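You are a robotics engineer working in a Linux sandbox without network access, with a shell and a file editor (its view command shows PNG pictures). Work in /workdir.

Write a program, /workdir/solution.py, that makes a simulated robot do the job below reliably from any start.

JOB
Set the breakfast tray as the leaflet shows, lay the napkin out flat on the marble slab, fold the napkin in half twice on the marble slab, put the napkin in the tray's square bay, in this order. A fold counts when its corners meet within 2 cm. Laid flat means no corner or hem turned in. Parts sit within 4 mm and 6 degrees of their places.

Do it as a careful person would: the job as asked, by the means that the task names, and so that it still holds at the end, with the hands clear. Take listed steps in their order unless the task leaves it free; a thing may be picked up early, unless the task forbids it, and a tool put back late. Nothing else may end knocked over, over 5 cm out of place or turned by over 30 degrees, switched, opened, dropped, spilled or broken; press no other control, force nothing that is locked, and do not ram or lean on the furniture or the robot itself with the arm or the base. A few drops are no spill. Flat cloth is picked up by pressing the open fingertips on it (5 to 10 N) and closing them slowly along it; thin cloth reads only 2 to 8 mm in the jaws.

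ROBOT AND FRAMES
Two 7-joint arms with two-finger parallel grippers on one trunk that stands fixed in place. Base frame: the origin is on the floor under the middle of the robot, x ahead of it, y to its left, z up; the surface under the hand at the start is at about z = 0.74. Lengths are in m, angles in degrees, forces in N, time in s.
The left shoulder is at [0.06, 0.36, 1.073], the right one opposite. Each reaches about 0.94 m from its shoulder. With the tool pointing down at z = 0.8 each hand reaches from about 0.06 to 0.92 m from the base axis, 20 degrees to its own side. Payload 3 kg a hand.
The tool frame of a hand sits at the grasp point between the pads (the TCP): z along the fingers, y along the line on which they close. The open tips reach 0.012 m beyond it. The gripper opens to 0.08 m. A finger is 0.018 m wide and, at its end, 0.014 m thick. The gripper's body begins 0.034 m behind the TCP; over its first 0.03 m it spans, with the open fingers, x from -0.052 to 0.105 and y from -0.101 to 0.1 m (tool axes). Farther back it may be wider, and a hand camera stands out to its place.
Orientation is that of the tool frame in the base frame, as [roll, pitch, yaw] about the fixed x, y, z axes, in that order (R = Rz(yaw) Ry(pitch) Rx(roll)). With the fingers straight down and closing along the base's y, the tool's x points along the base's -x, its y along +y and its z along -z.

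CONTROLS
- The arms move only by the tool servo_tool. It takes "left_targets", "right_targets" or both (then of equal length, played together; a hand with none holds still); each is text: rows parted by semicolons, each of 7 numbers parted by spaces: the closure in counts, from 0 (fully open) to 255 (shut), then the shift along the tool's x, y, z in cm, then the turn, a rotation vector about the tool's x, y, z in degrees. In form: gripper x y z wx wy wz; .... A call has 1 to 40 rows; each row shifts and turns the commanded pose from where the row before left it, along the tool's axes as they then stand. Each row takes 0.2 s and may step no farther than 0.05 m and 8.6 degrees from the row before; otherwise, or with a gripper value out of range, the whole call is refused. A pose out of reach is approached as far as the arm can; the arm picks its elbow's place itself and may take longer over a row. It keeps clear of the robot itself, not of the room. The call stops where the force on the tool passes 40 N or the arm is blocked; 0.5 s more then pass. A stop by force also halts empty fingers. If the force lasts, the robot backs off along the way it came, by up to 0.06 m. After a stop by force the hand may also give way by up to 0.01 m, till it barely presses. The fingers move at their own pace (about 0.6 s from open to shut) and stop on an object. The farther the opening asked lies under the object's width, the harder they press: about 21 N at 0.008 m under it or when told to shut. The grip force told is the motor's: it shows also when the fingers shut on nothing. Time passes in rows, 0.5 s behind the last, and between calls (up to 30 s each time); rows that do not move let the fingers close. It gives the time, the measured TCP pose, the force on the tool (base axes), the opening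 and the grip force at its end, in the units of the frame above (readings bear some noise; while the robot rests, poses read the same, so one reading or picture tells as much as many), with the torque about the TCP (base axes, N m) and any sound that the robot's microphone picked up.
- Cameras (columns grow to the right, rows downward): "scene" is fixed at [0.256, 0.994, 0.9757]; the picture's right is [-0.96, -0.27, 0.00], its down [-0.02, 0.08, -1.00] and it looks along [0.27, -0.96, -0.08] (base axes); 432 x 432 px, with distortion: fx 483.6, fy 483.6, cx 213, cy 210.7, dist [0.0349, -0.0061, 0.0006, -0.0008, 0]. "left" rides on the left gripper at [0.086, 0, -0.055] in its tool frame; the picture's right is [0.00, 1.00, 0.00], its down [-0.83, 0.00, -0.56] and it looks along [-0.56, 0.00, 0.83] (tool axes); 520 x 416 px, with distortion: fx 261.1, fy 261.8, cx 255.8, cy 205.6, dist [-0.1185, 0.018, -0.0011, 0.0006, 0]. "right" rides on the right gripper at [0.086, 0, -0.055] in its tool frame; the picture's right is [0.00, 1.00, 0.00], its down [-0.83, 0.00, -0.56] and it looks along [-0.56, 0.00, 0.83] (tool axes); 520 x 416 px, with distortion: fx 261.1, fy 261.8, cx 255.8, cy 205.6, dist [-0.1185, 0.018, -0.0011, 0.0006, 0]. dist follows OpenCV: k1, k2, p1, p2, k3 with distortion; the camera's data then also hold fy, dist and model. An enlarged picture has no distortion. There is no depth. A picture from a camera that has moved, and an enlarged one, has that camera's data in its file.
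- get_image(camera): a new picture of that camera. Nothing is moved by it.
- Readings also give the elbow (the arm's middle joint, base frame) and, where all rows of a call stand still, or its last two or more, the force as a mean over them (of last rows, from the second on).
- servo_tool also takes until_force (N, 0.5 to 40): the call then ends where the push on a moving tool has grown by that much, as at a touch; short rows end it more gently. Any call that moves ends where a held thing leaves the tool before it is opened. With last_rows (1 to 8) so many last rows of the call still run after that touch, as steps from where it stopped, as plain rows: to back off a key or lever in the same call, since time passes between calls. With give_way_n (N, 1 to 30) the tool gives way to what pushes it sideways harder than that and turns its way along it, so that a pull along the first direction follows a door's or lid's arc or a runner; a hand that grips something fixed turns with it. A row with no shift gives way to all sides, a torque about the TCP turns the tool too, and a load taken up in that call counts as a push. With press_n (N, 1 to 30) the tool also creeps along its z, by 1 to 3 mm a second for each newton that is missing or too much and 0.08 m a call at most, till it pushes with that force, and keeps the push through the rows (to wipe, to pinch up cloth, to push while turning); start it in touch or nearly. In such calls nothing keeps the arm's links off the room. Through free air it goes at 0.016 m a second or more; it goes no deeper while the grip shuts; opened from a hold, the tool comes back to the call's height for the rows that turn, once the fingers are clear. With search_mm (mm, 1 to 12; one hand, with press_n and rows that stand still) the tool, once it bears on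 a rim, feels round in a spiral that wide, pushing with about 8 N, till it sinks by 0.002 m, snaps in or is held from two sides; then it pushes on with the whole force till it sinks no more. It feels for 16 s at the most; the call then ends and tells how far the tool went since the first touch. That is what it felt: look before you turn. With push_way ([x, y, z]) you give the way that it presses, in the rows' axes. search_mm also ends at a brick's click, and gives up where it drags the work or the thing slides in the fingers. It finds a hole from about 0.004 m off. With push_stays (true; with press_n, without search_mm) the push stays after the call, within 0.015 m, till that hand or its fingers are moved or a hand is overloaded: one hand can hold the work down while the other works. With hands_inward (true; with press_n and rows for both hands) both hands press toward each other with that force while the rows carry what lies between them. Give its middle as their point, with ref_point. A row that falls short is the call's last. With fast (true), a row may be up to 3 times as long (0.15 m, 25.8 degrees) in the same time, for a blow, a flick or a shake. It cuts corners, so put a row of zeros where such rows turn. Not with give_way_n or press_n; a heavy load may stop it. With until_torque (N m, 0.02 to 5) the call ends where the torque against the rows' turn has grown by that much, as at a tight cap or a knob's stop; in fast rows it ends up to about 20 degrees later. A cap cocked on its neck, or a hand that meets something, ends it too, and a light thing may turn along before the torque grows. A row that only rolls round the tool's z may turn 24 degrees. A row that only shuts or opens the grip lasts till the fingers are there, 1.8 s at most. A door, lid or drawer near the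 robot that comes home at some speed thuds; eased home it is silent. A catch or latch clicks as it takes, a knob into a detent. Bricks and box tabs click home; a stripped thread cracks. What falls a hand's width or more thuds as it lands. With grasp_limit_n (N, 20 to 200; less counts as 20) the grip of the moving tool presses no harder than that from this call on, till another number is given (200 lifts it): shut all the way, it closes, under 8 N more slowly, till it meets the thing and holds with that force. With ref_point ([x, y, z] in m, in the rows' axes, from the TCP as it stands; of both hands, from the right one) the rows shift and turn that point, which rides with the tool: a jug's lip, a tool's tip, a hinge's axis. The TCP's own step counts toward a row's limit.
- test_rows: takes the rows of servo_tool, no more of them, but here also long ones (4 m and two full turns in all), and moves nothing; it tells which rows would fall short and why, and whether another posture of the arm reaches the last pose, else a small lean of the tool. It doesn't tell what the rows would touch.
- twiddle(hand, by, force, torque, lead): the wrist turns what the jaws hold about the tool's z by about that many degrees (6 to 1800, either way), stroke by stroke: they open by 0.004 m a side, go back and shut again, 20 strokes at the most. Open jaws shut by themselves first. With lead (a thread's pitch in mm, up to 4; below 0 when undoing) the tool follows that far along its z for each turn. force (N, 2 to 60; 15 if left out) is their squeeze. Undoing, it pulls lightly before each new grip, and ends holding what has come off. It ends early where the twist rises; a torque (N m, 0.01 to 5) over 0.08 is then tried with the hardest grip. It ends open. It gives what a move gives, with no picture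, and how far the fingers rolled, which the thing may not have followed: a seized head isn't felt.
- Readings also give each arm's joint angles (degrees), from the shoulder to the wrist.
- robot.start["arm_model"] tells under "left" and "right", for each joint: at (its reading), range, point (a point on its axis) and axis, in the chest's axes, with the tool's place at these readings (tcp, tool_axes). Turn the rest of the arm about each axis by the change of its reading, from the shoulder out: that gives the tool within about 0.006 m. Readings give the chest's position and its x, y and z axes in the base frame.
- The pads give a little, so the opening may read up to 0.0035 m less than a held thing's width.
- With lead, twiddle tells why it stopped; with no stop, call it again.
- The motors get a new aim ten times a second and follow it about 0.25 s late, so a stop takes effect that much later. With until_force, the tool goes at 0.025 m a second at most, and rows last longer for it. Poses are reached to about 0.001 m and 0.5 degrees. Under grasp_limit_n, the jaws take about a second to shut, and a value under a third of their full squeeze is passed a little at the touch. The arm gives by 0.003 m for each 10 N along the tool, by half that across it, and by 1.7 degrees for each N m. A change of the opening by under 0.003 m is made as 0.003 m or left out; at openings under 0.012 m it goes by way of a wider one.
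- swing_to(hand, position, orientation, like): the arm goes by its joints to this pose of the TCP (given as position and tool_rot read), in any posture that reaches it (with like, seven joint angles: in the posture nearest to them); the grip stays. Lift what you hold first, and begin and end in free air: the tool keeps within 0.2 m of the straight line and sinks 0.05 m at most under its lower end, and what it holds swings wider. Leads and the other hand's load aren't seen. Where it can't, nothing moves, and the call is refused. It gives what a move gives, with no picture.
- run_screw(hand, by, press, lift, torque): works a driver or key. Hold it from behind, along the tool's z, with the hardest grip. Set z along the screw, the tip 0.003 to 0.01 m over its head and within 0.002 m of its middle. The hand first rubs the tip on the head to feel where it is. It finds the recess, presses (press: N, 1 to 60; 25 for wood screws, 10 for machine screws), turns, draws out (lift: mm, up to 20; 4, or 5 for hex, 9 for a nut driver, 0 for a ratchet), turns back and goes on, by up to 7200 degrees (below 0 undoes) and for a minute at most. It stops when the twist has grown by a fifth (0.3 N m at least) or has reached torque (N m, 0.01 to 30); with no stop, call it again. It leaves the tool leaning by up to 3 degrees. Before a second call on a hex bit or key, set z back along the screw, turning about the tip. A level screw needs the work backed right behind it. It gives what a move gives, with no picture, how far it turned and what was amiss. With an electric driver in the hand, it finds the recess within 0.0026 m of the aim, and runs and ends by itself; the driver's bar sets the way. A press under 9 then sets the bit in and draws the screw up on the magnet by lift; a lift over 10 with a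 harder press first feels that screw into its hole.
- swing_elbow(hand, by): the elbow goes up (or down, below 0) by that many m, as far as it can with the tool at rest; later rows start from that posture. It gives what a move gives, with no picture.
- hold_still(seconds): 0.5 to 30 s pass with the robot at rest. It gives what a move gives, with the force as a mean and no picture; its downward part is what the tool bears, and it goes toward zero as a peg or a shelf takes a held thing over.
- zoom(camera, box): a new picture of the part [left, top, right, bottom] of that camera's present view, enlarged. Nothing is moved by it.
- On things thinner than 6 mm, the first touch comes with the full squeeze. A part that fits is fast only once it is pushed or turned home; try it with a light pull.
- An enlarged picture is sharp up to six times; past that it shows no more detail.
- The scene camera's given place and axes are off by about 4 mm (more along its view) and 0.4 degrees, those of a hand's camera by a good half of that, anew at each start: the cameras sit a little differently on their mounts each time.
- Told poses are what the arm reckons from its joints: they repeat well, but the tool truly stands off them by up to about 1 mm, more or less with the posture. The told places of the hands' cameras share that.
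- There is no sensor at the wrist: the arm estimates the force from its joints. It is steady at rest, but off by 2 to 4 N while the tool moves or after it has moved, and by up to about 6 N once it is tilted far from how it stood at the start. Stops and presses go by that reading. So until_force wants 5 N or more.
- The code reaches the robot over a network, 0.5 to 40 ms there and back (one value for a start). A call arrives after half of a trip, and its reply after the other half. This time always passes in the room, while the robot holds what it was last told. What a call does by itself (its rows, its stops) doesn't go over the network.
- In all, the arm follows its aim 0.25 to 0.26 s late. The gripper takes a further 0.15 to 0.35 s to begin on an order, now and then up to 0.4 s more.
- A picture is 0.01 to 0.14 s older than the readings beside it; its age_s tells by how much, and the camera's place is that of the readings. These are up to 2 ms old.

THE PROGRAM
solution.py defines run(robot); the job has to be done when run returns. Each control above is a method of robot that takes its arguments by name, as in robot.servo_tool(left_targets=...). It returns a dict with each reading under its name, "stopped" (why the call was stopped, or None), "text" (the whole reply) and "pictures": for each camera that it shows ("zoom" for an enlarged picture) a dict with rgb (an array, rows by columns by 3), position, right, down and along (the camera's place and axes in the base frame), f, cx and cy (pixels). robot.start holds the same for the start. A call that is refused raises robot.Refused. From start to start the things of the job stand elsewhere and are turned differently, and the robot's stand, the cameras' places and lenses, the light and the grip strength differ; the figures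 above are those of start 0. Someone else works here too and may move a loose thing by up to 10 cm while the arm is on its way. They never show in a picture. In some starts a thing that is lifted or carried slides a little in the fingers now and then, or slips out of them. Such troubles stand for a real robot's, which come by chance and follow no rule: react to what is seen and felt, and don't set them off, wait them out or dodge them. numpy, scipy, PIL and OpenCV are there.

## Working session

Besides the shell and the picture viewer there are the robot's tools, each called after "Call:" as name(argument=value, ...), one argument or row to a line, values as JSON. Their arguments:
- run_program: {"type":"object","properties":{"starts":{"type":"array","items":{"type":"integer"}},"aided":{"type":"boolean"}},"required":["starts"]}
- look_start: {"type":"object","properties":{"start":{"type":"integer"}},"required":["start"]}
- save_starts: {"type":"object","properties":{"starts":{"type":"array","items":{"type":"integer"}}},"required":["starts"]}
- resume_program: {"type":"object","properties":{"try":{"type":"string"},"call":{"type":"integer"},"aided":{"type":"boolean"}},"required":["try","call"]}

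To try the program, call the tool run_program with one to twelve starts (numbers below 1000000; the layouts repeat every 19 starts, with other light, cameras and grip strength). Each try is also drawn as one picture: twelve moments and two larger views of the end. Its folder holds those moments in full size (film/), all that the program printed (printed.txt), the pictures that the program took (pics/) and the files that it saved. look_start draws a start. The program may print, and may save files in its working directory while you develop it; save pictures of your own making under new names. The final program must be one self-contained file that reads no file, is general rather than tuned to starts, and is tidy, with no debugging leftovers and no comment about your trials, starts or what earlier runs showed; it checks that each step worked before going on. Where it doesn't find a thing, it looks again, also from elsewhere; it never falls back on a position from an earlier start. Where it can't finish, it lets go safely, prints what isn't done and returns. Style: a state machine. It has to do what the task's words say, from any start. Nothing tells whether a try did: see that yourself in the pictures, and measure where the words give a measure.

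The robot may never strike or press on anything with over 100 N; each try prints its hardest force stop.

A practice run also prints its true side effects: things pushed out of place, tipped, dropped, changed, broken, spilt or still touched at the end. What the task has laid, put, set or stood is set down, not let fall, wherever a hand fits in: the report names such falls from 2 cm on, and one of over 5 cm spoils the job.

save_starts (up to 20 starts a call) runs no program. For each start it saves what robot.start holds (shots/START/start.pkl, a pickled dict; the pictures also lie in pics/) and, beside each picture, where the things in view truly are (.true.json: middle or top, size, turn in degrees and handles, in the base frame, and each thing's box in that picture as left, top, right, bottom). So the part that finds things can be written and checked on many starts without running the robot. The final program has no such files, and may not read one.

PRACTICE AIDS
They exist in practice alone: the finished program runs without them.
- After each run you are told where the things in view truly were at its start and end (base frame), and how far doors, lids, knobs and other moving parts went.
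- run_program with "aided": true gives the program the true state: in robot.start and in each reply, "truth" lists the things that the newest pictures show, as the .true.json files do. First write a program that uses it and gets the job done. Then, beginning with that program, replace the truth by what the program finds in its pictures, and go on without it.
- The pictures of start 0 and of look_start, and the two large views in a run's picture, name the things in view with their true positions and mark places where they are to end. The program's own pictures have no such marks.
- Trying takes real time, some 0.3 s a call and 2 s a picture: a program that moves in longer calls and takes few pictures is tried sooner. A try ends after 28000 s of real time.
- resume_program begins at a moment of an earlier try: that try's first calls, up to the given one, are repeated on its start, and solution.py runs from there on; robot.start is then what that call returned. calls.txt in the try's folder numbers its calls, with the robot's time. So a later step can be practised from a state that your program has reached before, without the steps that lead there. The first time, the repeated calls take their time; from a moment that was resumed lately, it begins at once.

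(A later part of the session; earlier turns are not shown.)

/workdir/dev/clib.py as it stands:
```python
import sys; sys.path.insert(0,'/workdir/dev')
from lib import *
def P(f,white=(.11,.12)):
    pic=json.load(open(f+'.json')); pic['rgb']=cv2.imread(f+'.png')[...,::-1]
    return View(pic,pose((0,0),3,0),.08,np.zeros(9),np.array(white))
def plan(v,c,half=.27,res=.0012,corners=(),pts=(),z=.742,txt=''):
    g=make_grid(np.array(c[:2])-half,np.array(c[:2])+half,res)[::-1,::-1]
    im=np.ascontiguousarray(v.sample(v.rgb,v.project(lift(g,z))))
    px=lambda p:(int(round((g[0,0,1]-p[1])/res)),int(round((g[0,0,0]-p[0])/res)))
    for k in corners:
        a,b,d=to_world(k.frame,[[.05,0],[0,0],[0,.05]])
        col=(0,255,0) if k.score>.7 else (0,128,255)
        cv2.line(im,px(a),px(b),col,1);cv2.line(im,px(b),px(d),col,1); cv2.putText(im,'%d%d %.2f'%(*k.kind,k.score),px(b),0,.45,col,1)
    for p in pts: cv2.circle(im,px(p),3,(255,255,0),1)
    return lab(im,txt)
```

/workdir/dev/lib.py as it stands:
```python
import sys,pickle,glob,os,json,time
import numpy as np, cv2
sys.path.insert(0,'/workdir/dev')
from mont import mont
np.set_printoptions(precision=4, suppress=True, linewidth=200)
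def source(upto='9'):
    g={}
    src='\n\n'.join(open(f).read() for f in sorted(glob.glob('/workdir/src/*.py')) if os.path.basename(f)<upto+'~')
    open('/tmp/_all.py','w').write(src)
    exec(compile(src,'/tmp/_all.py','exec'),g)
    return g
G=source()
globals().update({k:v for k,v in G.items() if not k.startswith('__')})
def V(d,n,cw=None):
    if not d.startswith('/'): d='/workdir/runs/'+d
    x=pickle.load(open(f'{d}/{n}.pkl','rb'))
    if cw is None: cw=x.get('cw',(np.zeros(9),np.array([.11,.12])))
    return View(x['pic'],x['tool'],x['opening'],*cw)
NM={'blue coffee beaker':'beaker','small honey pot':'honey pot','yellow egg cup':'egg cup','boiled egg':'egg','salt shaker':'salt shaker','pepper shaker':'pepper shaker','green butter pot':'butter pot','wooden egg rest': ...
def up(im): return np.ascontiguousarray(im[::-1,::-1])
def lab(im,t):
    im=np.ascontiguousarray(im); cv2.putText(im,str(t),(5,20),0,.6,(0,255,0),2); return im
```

```bash
cd /workdir && for s in 15 4 5 18 2 6; do echo "#### $s"; grep -B7 -A22 "== FOLD" runs/049_start$s/log.txt | grep "  end\|intool\| 99 \|NAP k1\|NAP end\|Trouble\|NAP OFFER" | head -14 | cut -c1-170 | sed 's/array//g;s/np.float64//' | uniq; done; grep -h "SHORT" runs/049_start0/log.txt runs/049_start9/log.txt runs/049_start4/log.txt | cut -c1-330 | awk 'NR<3 || NR==4 || NR==5|| NR==20 || NR==39'
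```

```text
#### 15
  end left [-0.2405  0.184 ] [-0.2382  0.1828] (0, 1) 0.94
  end right [-0.2405 -0.143 ] [-0.2392 -0.1431] (1, 1) 0.95
  end left [-0.2405  0.184 ] [-0.2382  0.1828] (0, 1) 0.94
  end right [-0.2405 -0.143 ] [-0.2392 -0.1431] (1, 1) 0.95
  intool left 0.0019 [-2.8 -0.9  1.6]
  intool right 0.0017 [ 2.3 -0.8 -8. ]
NAP k1 [[0.592, 0.217, 0.742], [0.59, -0.1, 0.748], [0.503, -0.096, 0.834], [0.504, 0.208, 0.824]] 0.53 0.834
  v21 99 0.81 (0.598 0.221 -185)
  v22 99 0.83 (0.595 -0.100 91)
NAP end [[0.598, 0.219, 0.743], [0.595, -0.101, 0.748], [0.576, -0.095, 0.772], [0.577, 0.209, 0.762]] 0.51 0.772
  intool left 0.0019 [ 7.6 20.1 20.6] [-2.8 -0.8  1.6]
  intool right 0.0017 [  8.7 -19.8  15.4] [ 2.9 -0.7 -8.6]
NAP OFFER1 [[0.304, 0.131, 0.741], [0.623, 0.141, 0.748], [0.625, 0.094, 0.751], [0.315, 0.089, 0.752]] 0.5 0.753
  end left [-0.2414  0.0957] [-0.2431  0.0892] (1, 0) 0.17
#### 4
NAP OFFER0 [[0.624, 0.261, 0.747], [0.618, -0.045, 0.754], [0.309, -0.053, 0.727], [0.313, 0.272, 0.728]] 0.98 0.754
  end left [-0.2405  0.184 ] [-0.2381  0.1824] (0, 1) 0.96
  end right [-0.2405 -0.1445] [-0.2397 -0.141 ] (1, 1) 0.95
  end left [-0.2405  0.184 ] [-0.2381  0.1824] (0, 1) 0.96
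  end right [-0.2405 -0.1445] [-0.2397 -0.141 ] (1, 1) 0.95
  intool left 0.0022 [ 3.  -0.6 16. ]
  intool right 0.0022 [ 6.1  0.4 11.4]
NAP k1 [[0.592, 0.263, 0.747], [0.586, -0.047, 0.754], [0.51, -0.049, 0.816], [0.505, 0.26, 0.809]] 0.5 0.829
  v39 99 0.81 (0.598 0.265 -184)
  v40 99 0.82 (0.590 -0.054 86)
NAP end [[0.6, 0.263, 0.745], [0.591, -0.048, 0.753], [0.572, -0.05, 0.754], [0.578, 0.258, 0.746]] 0.5 0.768
  intool left 0.0022 [ 7.9 21.5 17.1] [ 2.2 -0.3 16.2]
  intool right 0.0019 [  3.8 -18.4  12.1] [ 6.3  0.6 11.1]
  end left [-0.2415  0.1023] [-0.2409  0.0993] (1, 0) 0.97
#### 5
NAP OFFER0 [[0.4, 0.116, 0.736], [0.417, -0.196, 0.735], [0.722, -0.195, 0.752], [0.719, 0.118, 0.746]] 0.97 0.752
  end left [-0.2464  0.1788] [-0.2464  0.1776] (0, 0) 0.91
  end right [-0.2392 -0.1454] [-0.2367 -0.1417] (0, 1) 0.96
  end left [-0.2464  0.1788] [-0.2464  0.1776] (0, 0) 0.91
  end right [-0.2392 -0.1454] [-0.2367 -0.1417] (0, 1) 0.96
  intool left 0.0018 [ 4.2  0.1 -7.5]
  intool right 0.0017 [-2.6 -0.5 13.7]
NAP k1 [[0.603, 0.112, 0.832], [0.606, -0.189, 0.811], [0.701, -0.192, 0.752], [0.695, 0.12, 0.746]] 0.55 0.832
  v47 99 0.83 (0.698 0.120 -184)
  v48 99 0.83 (0.705 -0.193 92)
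NAP end [[0.679, 0.117, 0.77], [0.685, -0.183, 0.749], [0.703, -0.193, 0.75], [0.7, 0.122, 0.745]] 0.5 0.77
  intool left 0.0018 [ 4.4 -0.  -7.9] [ 9.  21.1 17.1]
  intool right 0.0017 [-2.1  0.  13.5] [  8.3 -17.8  12.4]
NAP OFFER1 [[0.409, 0.041, 0.745], [0.711, 0.02, 0.749], [0.72, 0.036, 0.751], [0.408, 0.04, 0.741]] 0.49 0.753
#### 18
NAP OFFER0 [[0.38, -0.096, 0.741], [0.675, -0.102, 0.741], [0.68, 0.203, 0.753], [0.379, 0.22, 0.755]] 0.93 0.763
  end left [-0.236  0.187] [-0.2414  0.1816] (1, 1) 0.78
  end right [-0.236 -0.143] [-0.2462 -0.1388] (0, 0) 0.23
  end left [-0.236  0.187] [-0.2414  0.1816] (1, 1) 0.78
  end right [-0.236 -0.143] [-0.2462 -0.1388] (0, 0) 0.23
  intool left 0.0 [11.   7.2 12.9]
  intool right 0.0 [ 9.6 -8.6 22.6]
Trouble while folding the napkin: the napkin's end was not caught.
  end left [-0.236  0.187] [-0.2425  0.1811] (1, 1) 0.79
  end right [-0.236 -0.143] [-0.2472 -0.1383] (0, 0) 0.22
NAP OFFER0 [[0.379, -0.099, 0.741], [0.676, -0.104, 0.741], [0.681, 0.204, 0.753], [0.38, 0.217, 0.756]] 0.94 0.761
  end left [-0.2345  0.1855] [-0.2422  0.1815] (1, 1) 0.83
  end right [-0.2345 -0.1445] [-0.2362 -0.1385] (1, 0) 0.24
  end left [-0.2345  0.1855] [-0.2422  0.1815] (1, 1) 0.83
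#### 2
NAP OFFER0 [[0.621, 0.115, 0.752], [0.623, -0.195, 0.751], [0.307, -0.199, 0.739], [0.328, 0.118, 0.741]] 0.94 0.754
  end left [-0.2405  0.187 ] [-0.2371  0.1869] (0, 0) 0.93
  end right [-0.2405 -0.1445] [-0.2364 -0.1535] (1, 0) 0.95
  end left [-0.2405  0.187 ] [-0.2371  0.1869] (0, 0) 0.93
  end right [-0.2405 -0.1445] [-0.2364 -0.1535] (1, 0) 0.95
  intool left 0.0 [ 8.4  4.3 21. ]
  intool right 0.0 [-9.7 16.1  6.3]
Trouble while folding the napkin: the napkin's end was not caught.
  end left [-0.242  0.187] [-0.2382  0.1877] (0, 0) 0.94
  end right [-0.242 -0.143] [-0.2434 -0.1508] (1, 0) 0.96
  end left [-0.242  0.187] [-0.2382  0.1877] (0, 0) 0.94
  end right [-0.242 -0.143] [-0.2434 -0.1508] (1, 0) 0.96
  intool left 0.0 [ 6.1  5.  21.6]
  intool right 0.001 [-6.3 -0.7  9.5]
#### 6
NAP OFFER0 [[0.402, 0.161, 0.736], [0.424, -0.162, 0.741], [0.734, -0.143, 0.748], [0.721, 0.172, 0.749]] 0.98 0.754
  end left [-0.2446  0.177 ] [-0.2444  0.1735] (0, 0) 0.95
  end right [-0.2321 -0.1497] [-0.2358 -0.149 ] (1, 1) 0.93
  end left [-0.2446  0.177 ] [-0.2444  0.1735] (0, 0) 0.95
  end right [-0.2321 -0.1497] [-0.2358 -0.149 ] (1, 1) 0.93
  intool left 0.002 [ 0.1 -0.5 -4.8]
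  intool right 0.0 [ 9.5  8.8 16.4]
Trouble while folding the napkin: the napkin's end was not caught.
  v28 99 0.72 (0.502 0.074 -78) 99 0.75 (0.566 -0.122 60)
NAP OFFER0 [[0.724, 0.166, 0.745], [0.407, 0.163, 0.737], [0.409, -0.154, 0.748], [0.721, -0.149, 0.748]] 0.96 0.748
  end left [-0.2407  0.1794] [-0.2373  0.1913] (1, 1) 0.75
  end right [-0.2388 -0.145 ] [-0.2366 -0.1456] (1, 1) 0.93
  end left [-0.2407  0.1794] [-0.2373  0.1913] (1, 1) 0.75
  end right [-0.2388 -0.145 ] [-0.2366 -0.1456] (1, 1) 0.93
SHORT right [ 0.0003  0.0013 -0.0557  0.077   0.1397 -0.0994] [  0.2792  -0.1894   1.05    90.4931  -0.1888 -26.2022] ['right_joint angles: [-5.0, -37.0, 44.6, 154.5, -163.0, -32.9, 114.8]', 'right hand out of reach, approached as far as the arm can: row 4 (row 4: joint 5, 6 at its end (1 is at the shoulder); short by 0.012 m an
SHORT right [ 0.0003  0.0021 -0.0578  0.0768  0.1385  0.0003] [  0.2755  -0.1896   1.05    90.2695  -0.1878 -26.1009] ['right_joint angles: [-4.1, -37.0, 44.8, 154.8, -163.4, -32.9, 116.2]', 'right hand out of reach, approached as far as the arm can: row 4 (row 4: joint 5, 6, 7 at its end (1 is at the shoulder); short by 0.015 m
SHORT left [-0.0114  0.0007  0.0088  0.1104 -0.0654 -2.2013] [  0.5053   0.1104   0.788  -89.2085   0.       0.    ] ['left_joint angles: [29.9, 22.5, -0.1, 137.6, -3.3, 18.0, -56.3]', 'right hand out of reach, approached as far as the arm can: row 4 (row 4: joint 3, 5, 6 at its end (1 is at the shoulder); short by 0.004 m and 1
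SHORT right [-0.031   0.0018  0.0465 45.8965  0.1627 -3.9979] [ 0.5252 -0.1892  0.76   45.      0.      0.    ] ['right_joint angles: [-145.0, -36.4, 162.7, 109.5, -163.5, -32.6, 96.7]', 'right hand out of reach, approached as far as the arm can: row 1 (row 1: joint 3, 5, 6 at its end (1 is at the shoulder); short by 0.02 m and 
SHORT left [-0.0091 -0.0021  0.0085 -0.2841  0.0499 -2.5995] [  0.5052   0.1146   0.788  -88.6159   0.       0.    ] ['left_joint angles: [29.3, 22.6, 0.1, 137.6, -4.5, 17.7, -55.3]', 'right hand out of reach, approached as far as the arm can: row 4 (row 4: joint 3, 5, 6 at its end (1 is at the shoulder); short by 0.006 m and 1.
SHORT left [ 0.0224  0.0238  0.0364 -0.0481  6.4759 -1.6688] [  0.308    0.1995   0.7963 -89.3689 -17.7235 -25.1967] ['left_joint angles: [91.7, -5.4, -71.6, 163.2, -163.1, 11.1, 92.1]', "left hand out of reach, approached as far as the arm can: row 4 (row 4: the arm would meet the robot's body; short by 0.021 m and 3.0 degrees)
```

```bash
cd /workdir && ls runs/049_start15 | grep "^[sv][12]" | tr '\n' ' '; python3 dev/see.py 4 0.8 "049_start15:s20*,s23*,v24*,v25*,v26*,v27*,s28*,v29*" "049_start1:v1[0-9]_shut*,v2[0-3]_end*" 
```

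```text
s10_SPREAD0.png s12_SMOOTH0.png s14_OFFER0.png s16_shut.png s19_up.png s20_k1.png s23_end.png s28_FOLD1.png v11_survey.pkl v13_survey.pkl v15_survey.pkl v17_shut.pkl v18_shut.pkl v21_k1.pkl v22_k1.pkl v24_end.pkl v25_end.pkl v26_open.pkl v27_open.pkl v29_survey.pkl 
```

View /workdir/view/a.png

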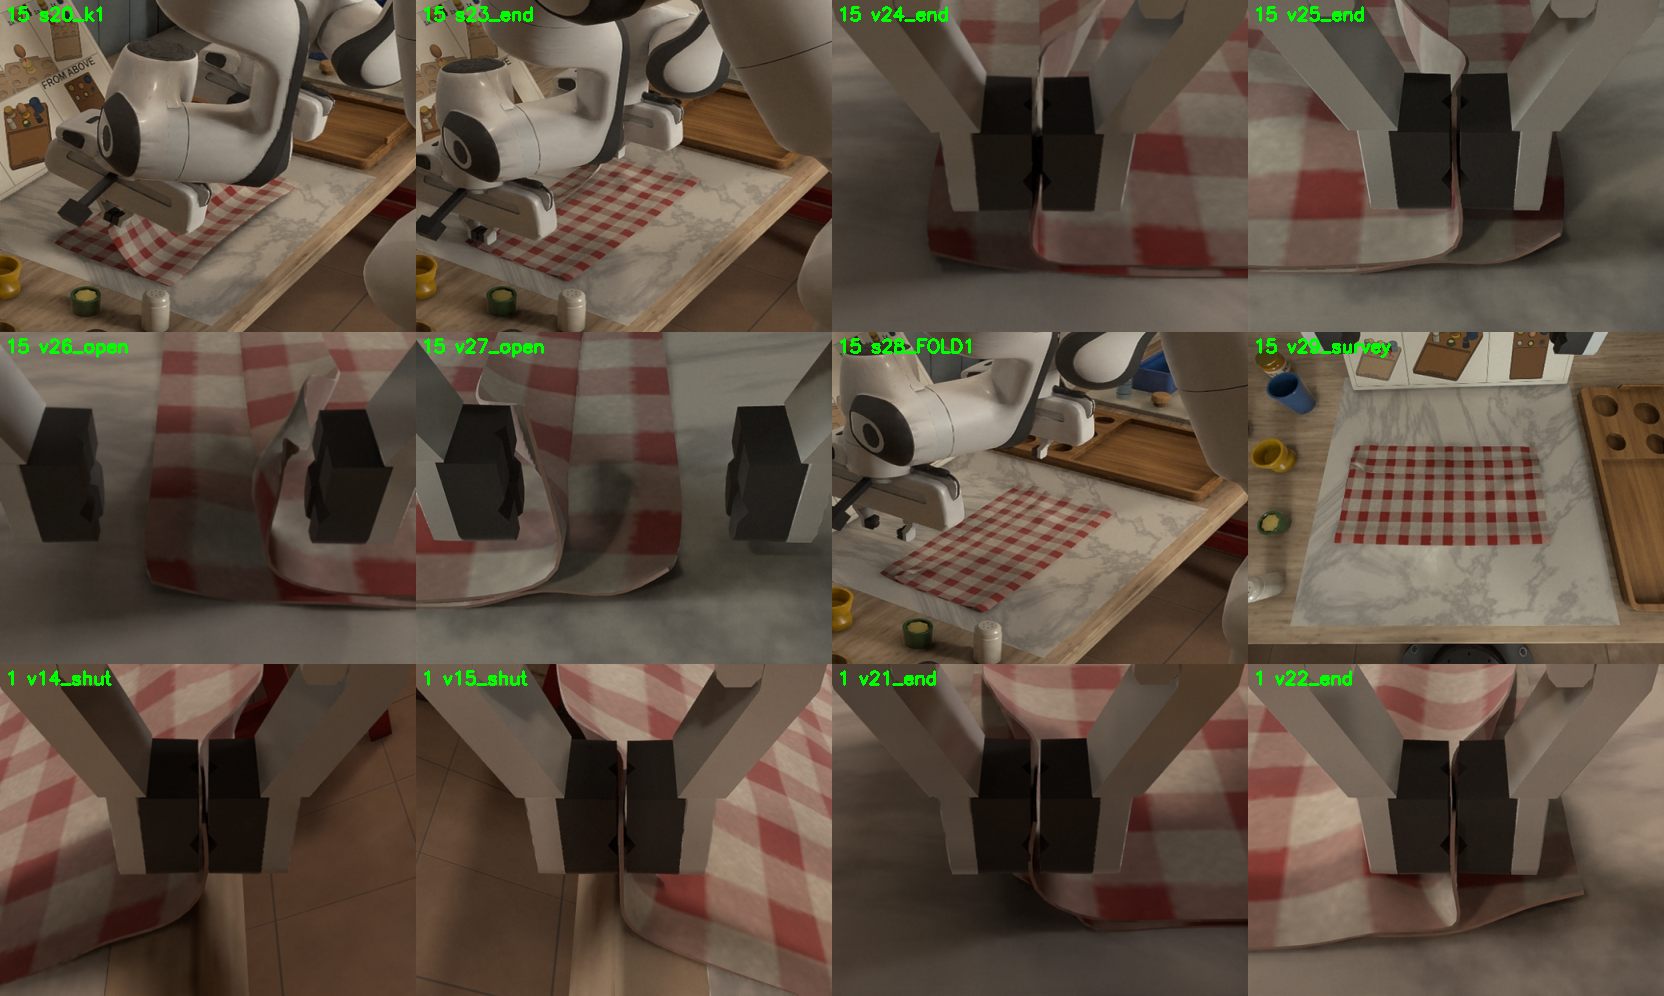

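```bash
cd /workdir && grep -A9 "== FOLD" runs/049_start0/log.txt | grep -v "^NAP\|  end" | head -24 | cut -c1-420; echo; grep -A16 "== FOLD" runs/049_start9/log.txt | grep -v "^NAP\|  end" | head -14 | cut -c1-520; grep -h joints runs/049_start{1,3,4,5,10,15}/log.txt | sort | uniq | head -12; cat dev/ik.py
```

```text
== FOLD 205.7
  SWING right [  0.3245  -0.2001   0.9001  90.2732   0.2478 -29.9991] [-25.8, -27.4, 55.0, 162.9, -131.5, -9.8, 74.6]
  SWING left [  0.3227   0.1193   0.8996 -89.7464  -0.0767 -30.0005] [76.1, -18.1, -36.5, 166.7, -85.6, 28.9, 27.3]
Trouble while folding the napkin: the fingers did not get to the table's edge.
== FREE_NAPKIN 214.9
  SWING left [ 0.4197  0.5601  1.0697 -0.1995 -0.2993  0.201 ] [-29.4, -23.4, 0.2, 143.1, 0.3, 60.6, -29.5]
SHORT right [ 0.0003  0.0013 -0.0557  0.077   0.1397 -0.0994] [  0.2792  -0.1894   1.05    90.4931  -0.1888 -26.2022] ['right_joint angles: [-5.0, -37.0, 44.6, 154.5, -163.0, -32.9, 114.8]', 'right hand out of reach, approached as far as the arm can: row 4 (row 4: joint 5, 6 at its end (1 is at the shoulder); short by 0.012 m and 0.0 degrees)']
  SWING right [ 0.42   -0.5598  1.0698 -0.0999  0.0998 -0.1002] [-29.5, -23.6, 0.4, 143.3, 0.3, 60.2, -29.2]
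--
== FOLD 238.7
  SWING right [  0.3251  -0.2001   0.9003  90.3732   0.3001 -29.9986] [-25.7, -27.0, 55.0, 162.6, -132.8, -9.7, 75.8]
  SWING left [  0.3227   0.1195   0.8995 -89.7466  -0.0771 -29.9005] [76.3, -18.2, -36.8, 166.7, -85.6, 28.9, 27.3]
Trouble while folding the napkin: the fingers did not get to the table's edge.
== FREE_NAPKIN 248.6
  SWING left [ 0.4203  0.5599  1.07   -0.0999  0.0998 -0.1002] [-29.5, -23.6, 0.4, 143.3, 0.2, 60.1, -29.2]
SHORT right [ 0.0003  0.0021 -0.0578  0.0768  0.1385  0.0003] [  0.2755  -0.1896   1.05    90.2695  -0.1878 -26.1009] ['right_joint angles: [-4.1, -37.0, 44.8, 154.8, -163.4, -32.9, 116.2]', 'right hand out of reach, approached as far as the arm can: row 4 (row 4: joint 5, 6, 7 at its end (1 is at the shoulder); short by 0.015 m and 0.0 degrees)']
  SWING right [ 0.4201 -0.5601  1.0697  0.1    -0.0003  0.2   ] [-29.6, -23.4, 0.5, 143.1, 0.1, 60.5, -29.3]
--
== FOLD 272.5
  SWING right [  0.325   -0.2009   0.9001  90.4      0.2101 -30.0993] [-25.8, -27.4, 54.9, 162.8, -132.0, -9.7, 75.1]
  SWING left [  0.323    0.1194   0.9003 -89.7267   0.2473 -29.8991] [76.2, -18.2, -36.5, 166.7, -84.9, 29.2, 26.7]
Trouble while folding the napkin: the fingers did not get to the table's edge.
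== FREE_NAPKIN 282.4
  SWING left [ 0.42    0.5601  1.0699 -0.2     0.0003  0.1   ] [-29.5, -23.5, 0.4, 143.2, 0.1, 60.3, -29.4]

== FOLD 197.6
  SWING right [  0.3246  -0.2008   0.8997  90.2269   0.0144 -30.1001] [-26.2, -27.7, 55.6, 162.9, -131.6, -9.8, 75.1]
  SWING left [  0.3241   0.1192   0.8995 -90.      -0.     -29.9   ] [75.6, -17.7, -36.0, 166.5, -85.2, 28.6, 26.8]
  joints [75.4, 23.4, -24.8, 150.2, -124.4, 12.5, 87.5] [-23.1, 26.8, 48.9, 165.0, -133.6, 39.2, 63.0]
  intool left 0.0016 [ 8.1 -0.5 -5. ]
  intool right 0.0016 [14.1  0.2  7.9]
  v11
  v12
  carry (array([  0.3163,   0.1051,   0.9002, -89.6776]), 0.0016) (array([ 0.3163, -0.1935,  0.9001, 89.6338]), 0.0016) 
  carry (array([  0.4002,   0.1048,   0.8749, -89.6553]), 0.0016) (array([ 0.3999, -0.1934,  0.8753, 89.7338]), 0.0016) 
  carry (array([  0.4561,   0.1052,   0.8255, -90.    ]), 0.0016) (array([ 0.4554, -0.1931,  0.8253, 89.679 ]), 0.0016) 
  v15 99 0.83 (0.550 0.122 -183)
  joints [-18.0, 33.3, 39.4, 146.1, -158.4, 23.6, 79.1] [37.4, 29.7, 8.7, 134.4, -89.8, 24.4, 40.5]
  joints [-18.1, 30.6, 42.3, 153.9, -159.9, 29.0, 84.7] [84.7, 31.5, -33.2, 140.7, -77.5, 6.6, 44.0]
  joints [17.7, 31.4, 21.2, 135.5, -149.0, 18.6, 91.0] [35.0, 25.0, 0.5, 143.4, -111.2, 19.1, 54.3]
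  joints [2.6, 31.1, 26.4, 138.9, -115.1, 25.5, 45.5] [6.9, 26.1, 11.7, 141.4, -131.9, 16.6, 57.1]
  joints [33.1, 23.6, -3.9, 145.2, -134.2, 14.8, 72.4] [36.4, 24.4, -4.6, 143.0, -127.3, 14.1, 69.1]
  joints [33.1, 23.8, -3.8, 144.8, -135.2, 14.8, 73.8] [34.5, 24.3, -3.2, 143.9, -129.1, 15.0, 70.2]
  joints [33.8, 19.0, -5.4, 154.9, -147.9, 19.1, 86.3] [69.7, 26.6, -25.6, 143.4, -123.2, 8.5, 80.5]
  joints [35.0, 26.9, 1.2, 137.7, -131.9, 13.0, 76.2] [29.8, 27.7, 7.3, 137.4, -124.8, 15.8, 69.1]
  joints [35.2, 22.9, -10.6, 146.4, -150.0, 13.4, 85.7] [42.3, 26.5, -5.3, 139.2, -114.1, 13.9, 60.3]
  joints [36.7, 22.4, 2.1, 148.2, -140.3, 17.9, 88.0] [69.4, 29.6, -20.8, 135.4, -122.4, 6.8, 85.0]
  joints [38.7, 25.2, -4.1, 141.9, -121.5, 14.8, 65.7] [24.2, 22.7, 0.4, 146.4, -140.5, 15.7, 74.0]
  joints [38.7, 25.2, -5.4, 140.9, -146.7, 12.2, 90.1] [37.5, 30.4, 5.6, 133.1, -113.3, 16.2, 63.0]
import sys; sys.path.insert(0,'/workdir/dev')
from lib import *
M=pickle.load(open('/workdir/shots/0/start.pkl','rb'))['arm_model']
def fk(h,q):
    m=M[h]; R=np.eye(3); t=np.zeros(3); pts=[]
    for p,a,d in zip(np.array(m['point']),np.array(m['axis']),np.radians(q-np.array(m['at']))):
        pts.append(R@p+t+[0,0,1.073]); r=Rotation.from_rotvec(a/norm(a)*d).as_matrix(); t=t+R@(p-r@p); R=R@r
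    return R@m['tcp']+t+[0,0,1.073],R@np.array(m['tool_axes']).T,pts
def ik(h,p,q0=None):
    lo,hi=np.array(M[h]['range']).T; A=axes(p); aside=float(bearing(p[:2]-SHOULDER[h]))
    q0=np.clip([-aside*SIDE[h],-10,0,150,0,40,p[3]-aside],lo+1,hi-1) if q0 is None else q0
    def f(q):
        x,R,_=fk(h,q); return np.concatenate([(x-p[:3])*1000,Rotation.from_matrix(R@A.T).as_rotvec(degrees=True)*3,q[[2,4]]*.004,[max(q[3]-165,0)*.05]])
    r=optimize.least_squares(f,q0,bounds=(lo,hi)); return r.x,norm(r.fun[:6]),fk(h,r.x)[2]
def edge_pose(hand,x,y,z,g,th,pitch=0):
    p = pose((0, 0), 0, - 90 * SIDE[hand], 0, (-th, -pitch * SIDE[hand]))
    A = axes(p); c = A[:, 1] * np.sign(A[0, 1])
    p[:3] = np.array([x,y,TABLE+z]) + g / 2 * c - TIP * A[:, 2]
    return p
if __name__=='__main__':
    np.set_printoptions(precision=2,suppress=True)
    print(fk('left',np.array(M['left']['at']))[:2])
    for S,line in (((.545,-.06),-.04),((.49,-.06),-.04),((.49,-.06),-.01),((.54,.089),.04),((.542,-.11),-.06)):
        print('S',S,line)
        for th,pi in ((0,0),(30,0),(30,15),(20,0),(20,15),(15,20)):
            out=[]
            for h in HANDS:
                q,e,P=ik(h,edge_pose(h,S[0]-.225-.015,line+SIDE[h]*.15,-.015,.05,th,pi)); out.append('%s e%.0f w%s'%(np.round(q).astype(int),e,P[4]))
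            print(' ',th,pi,*out)
```

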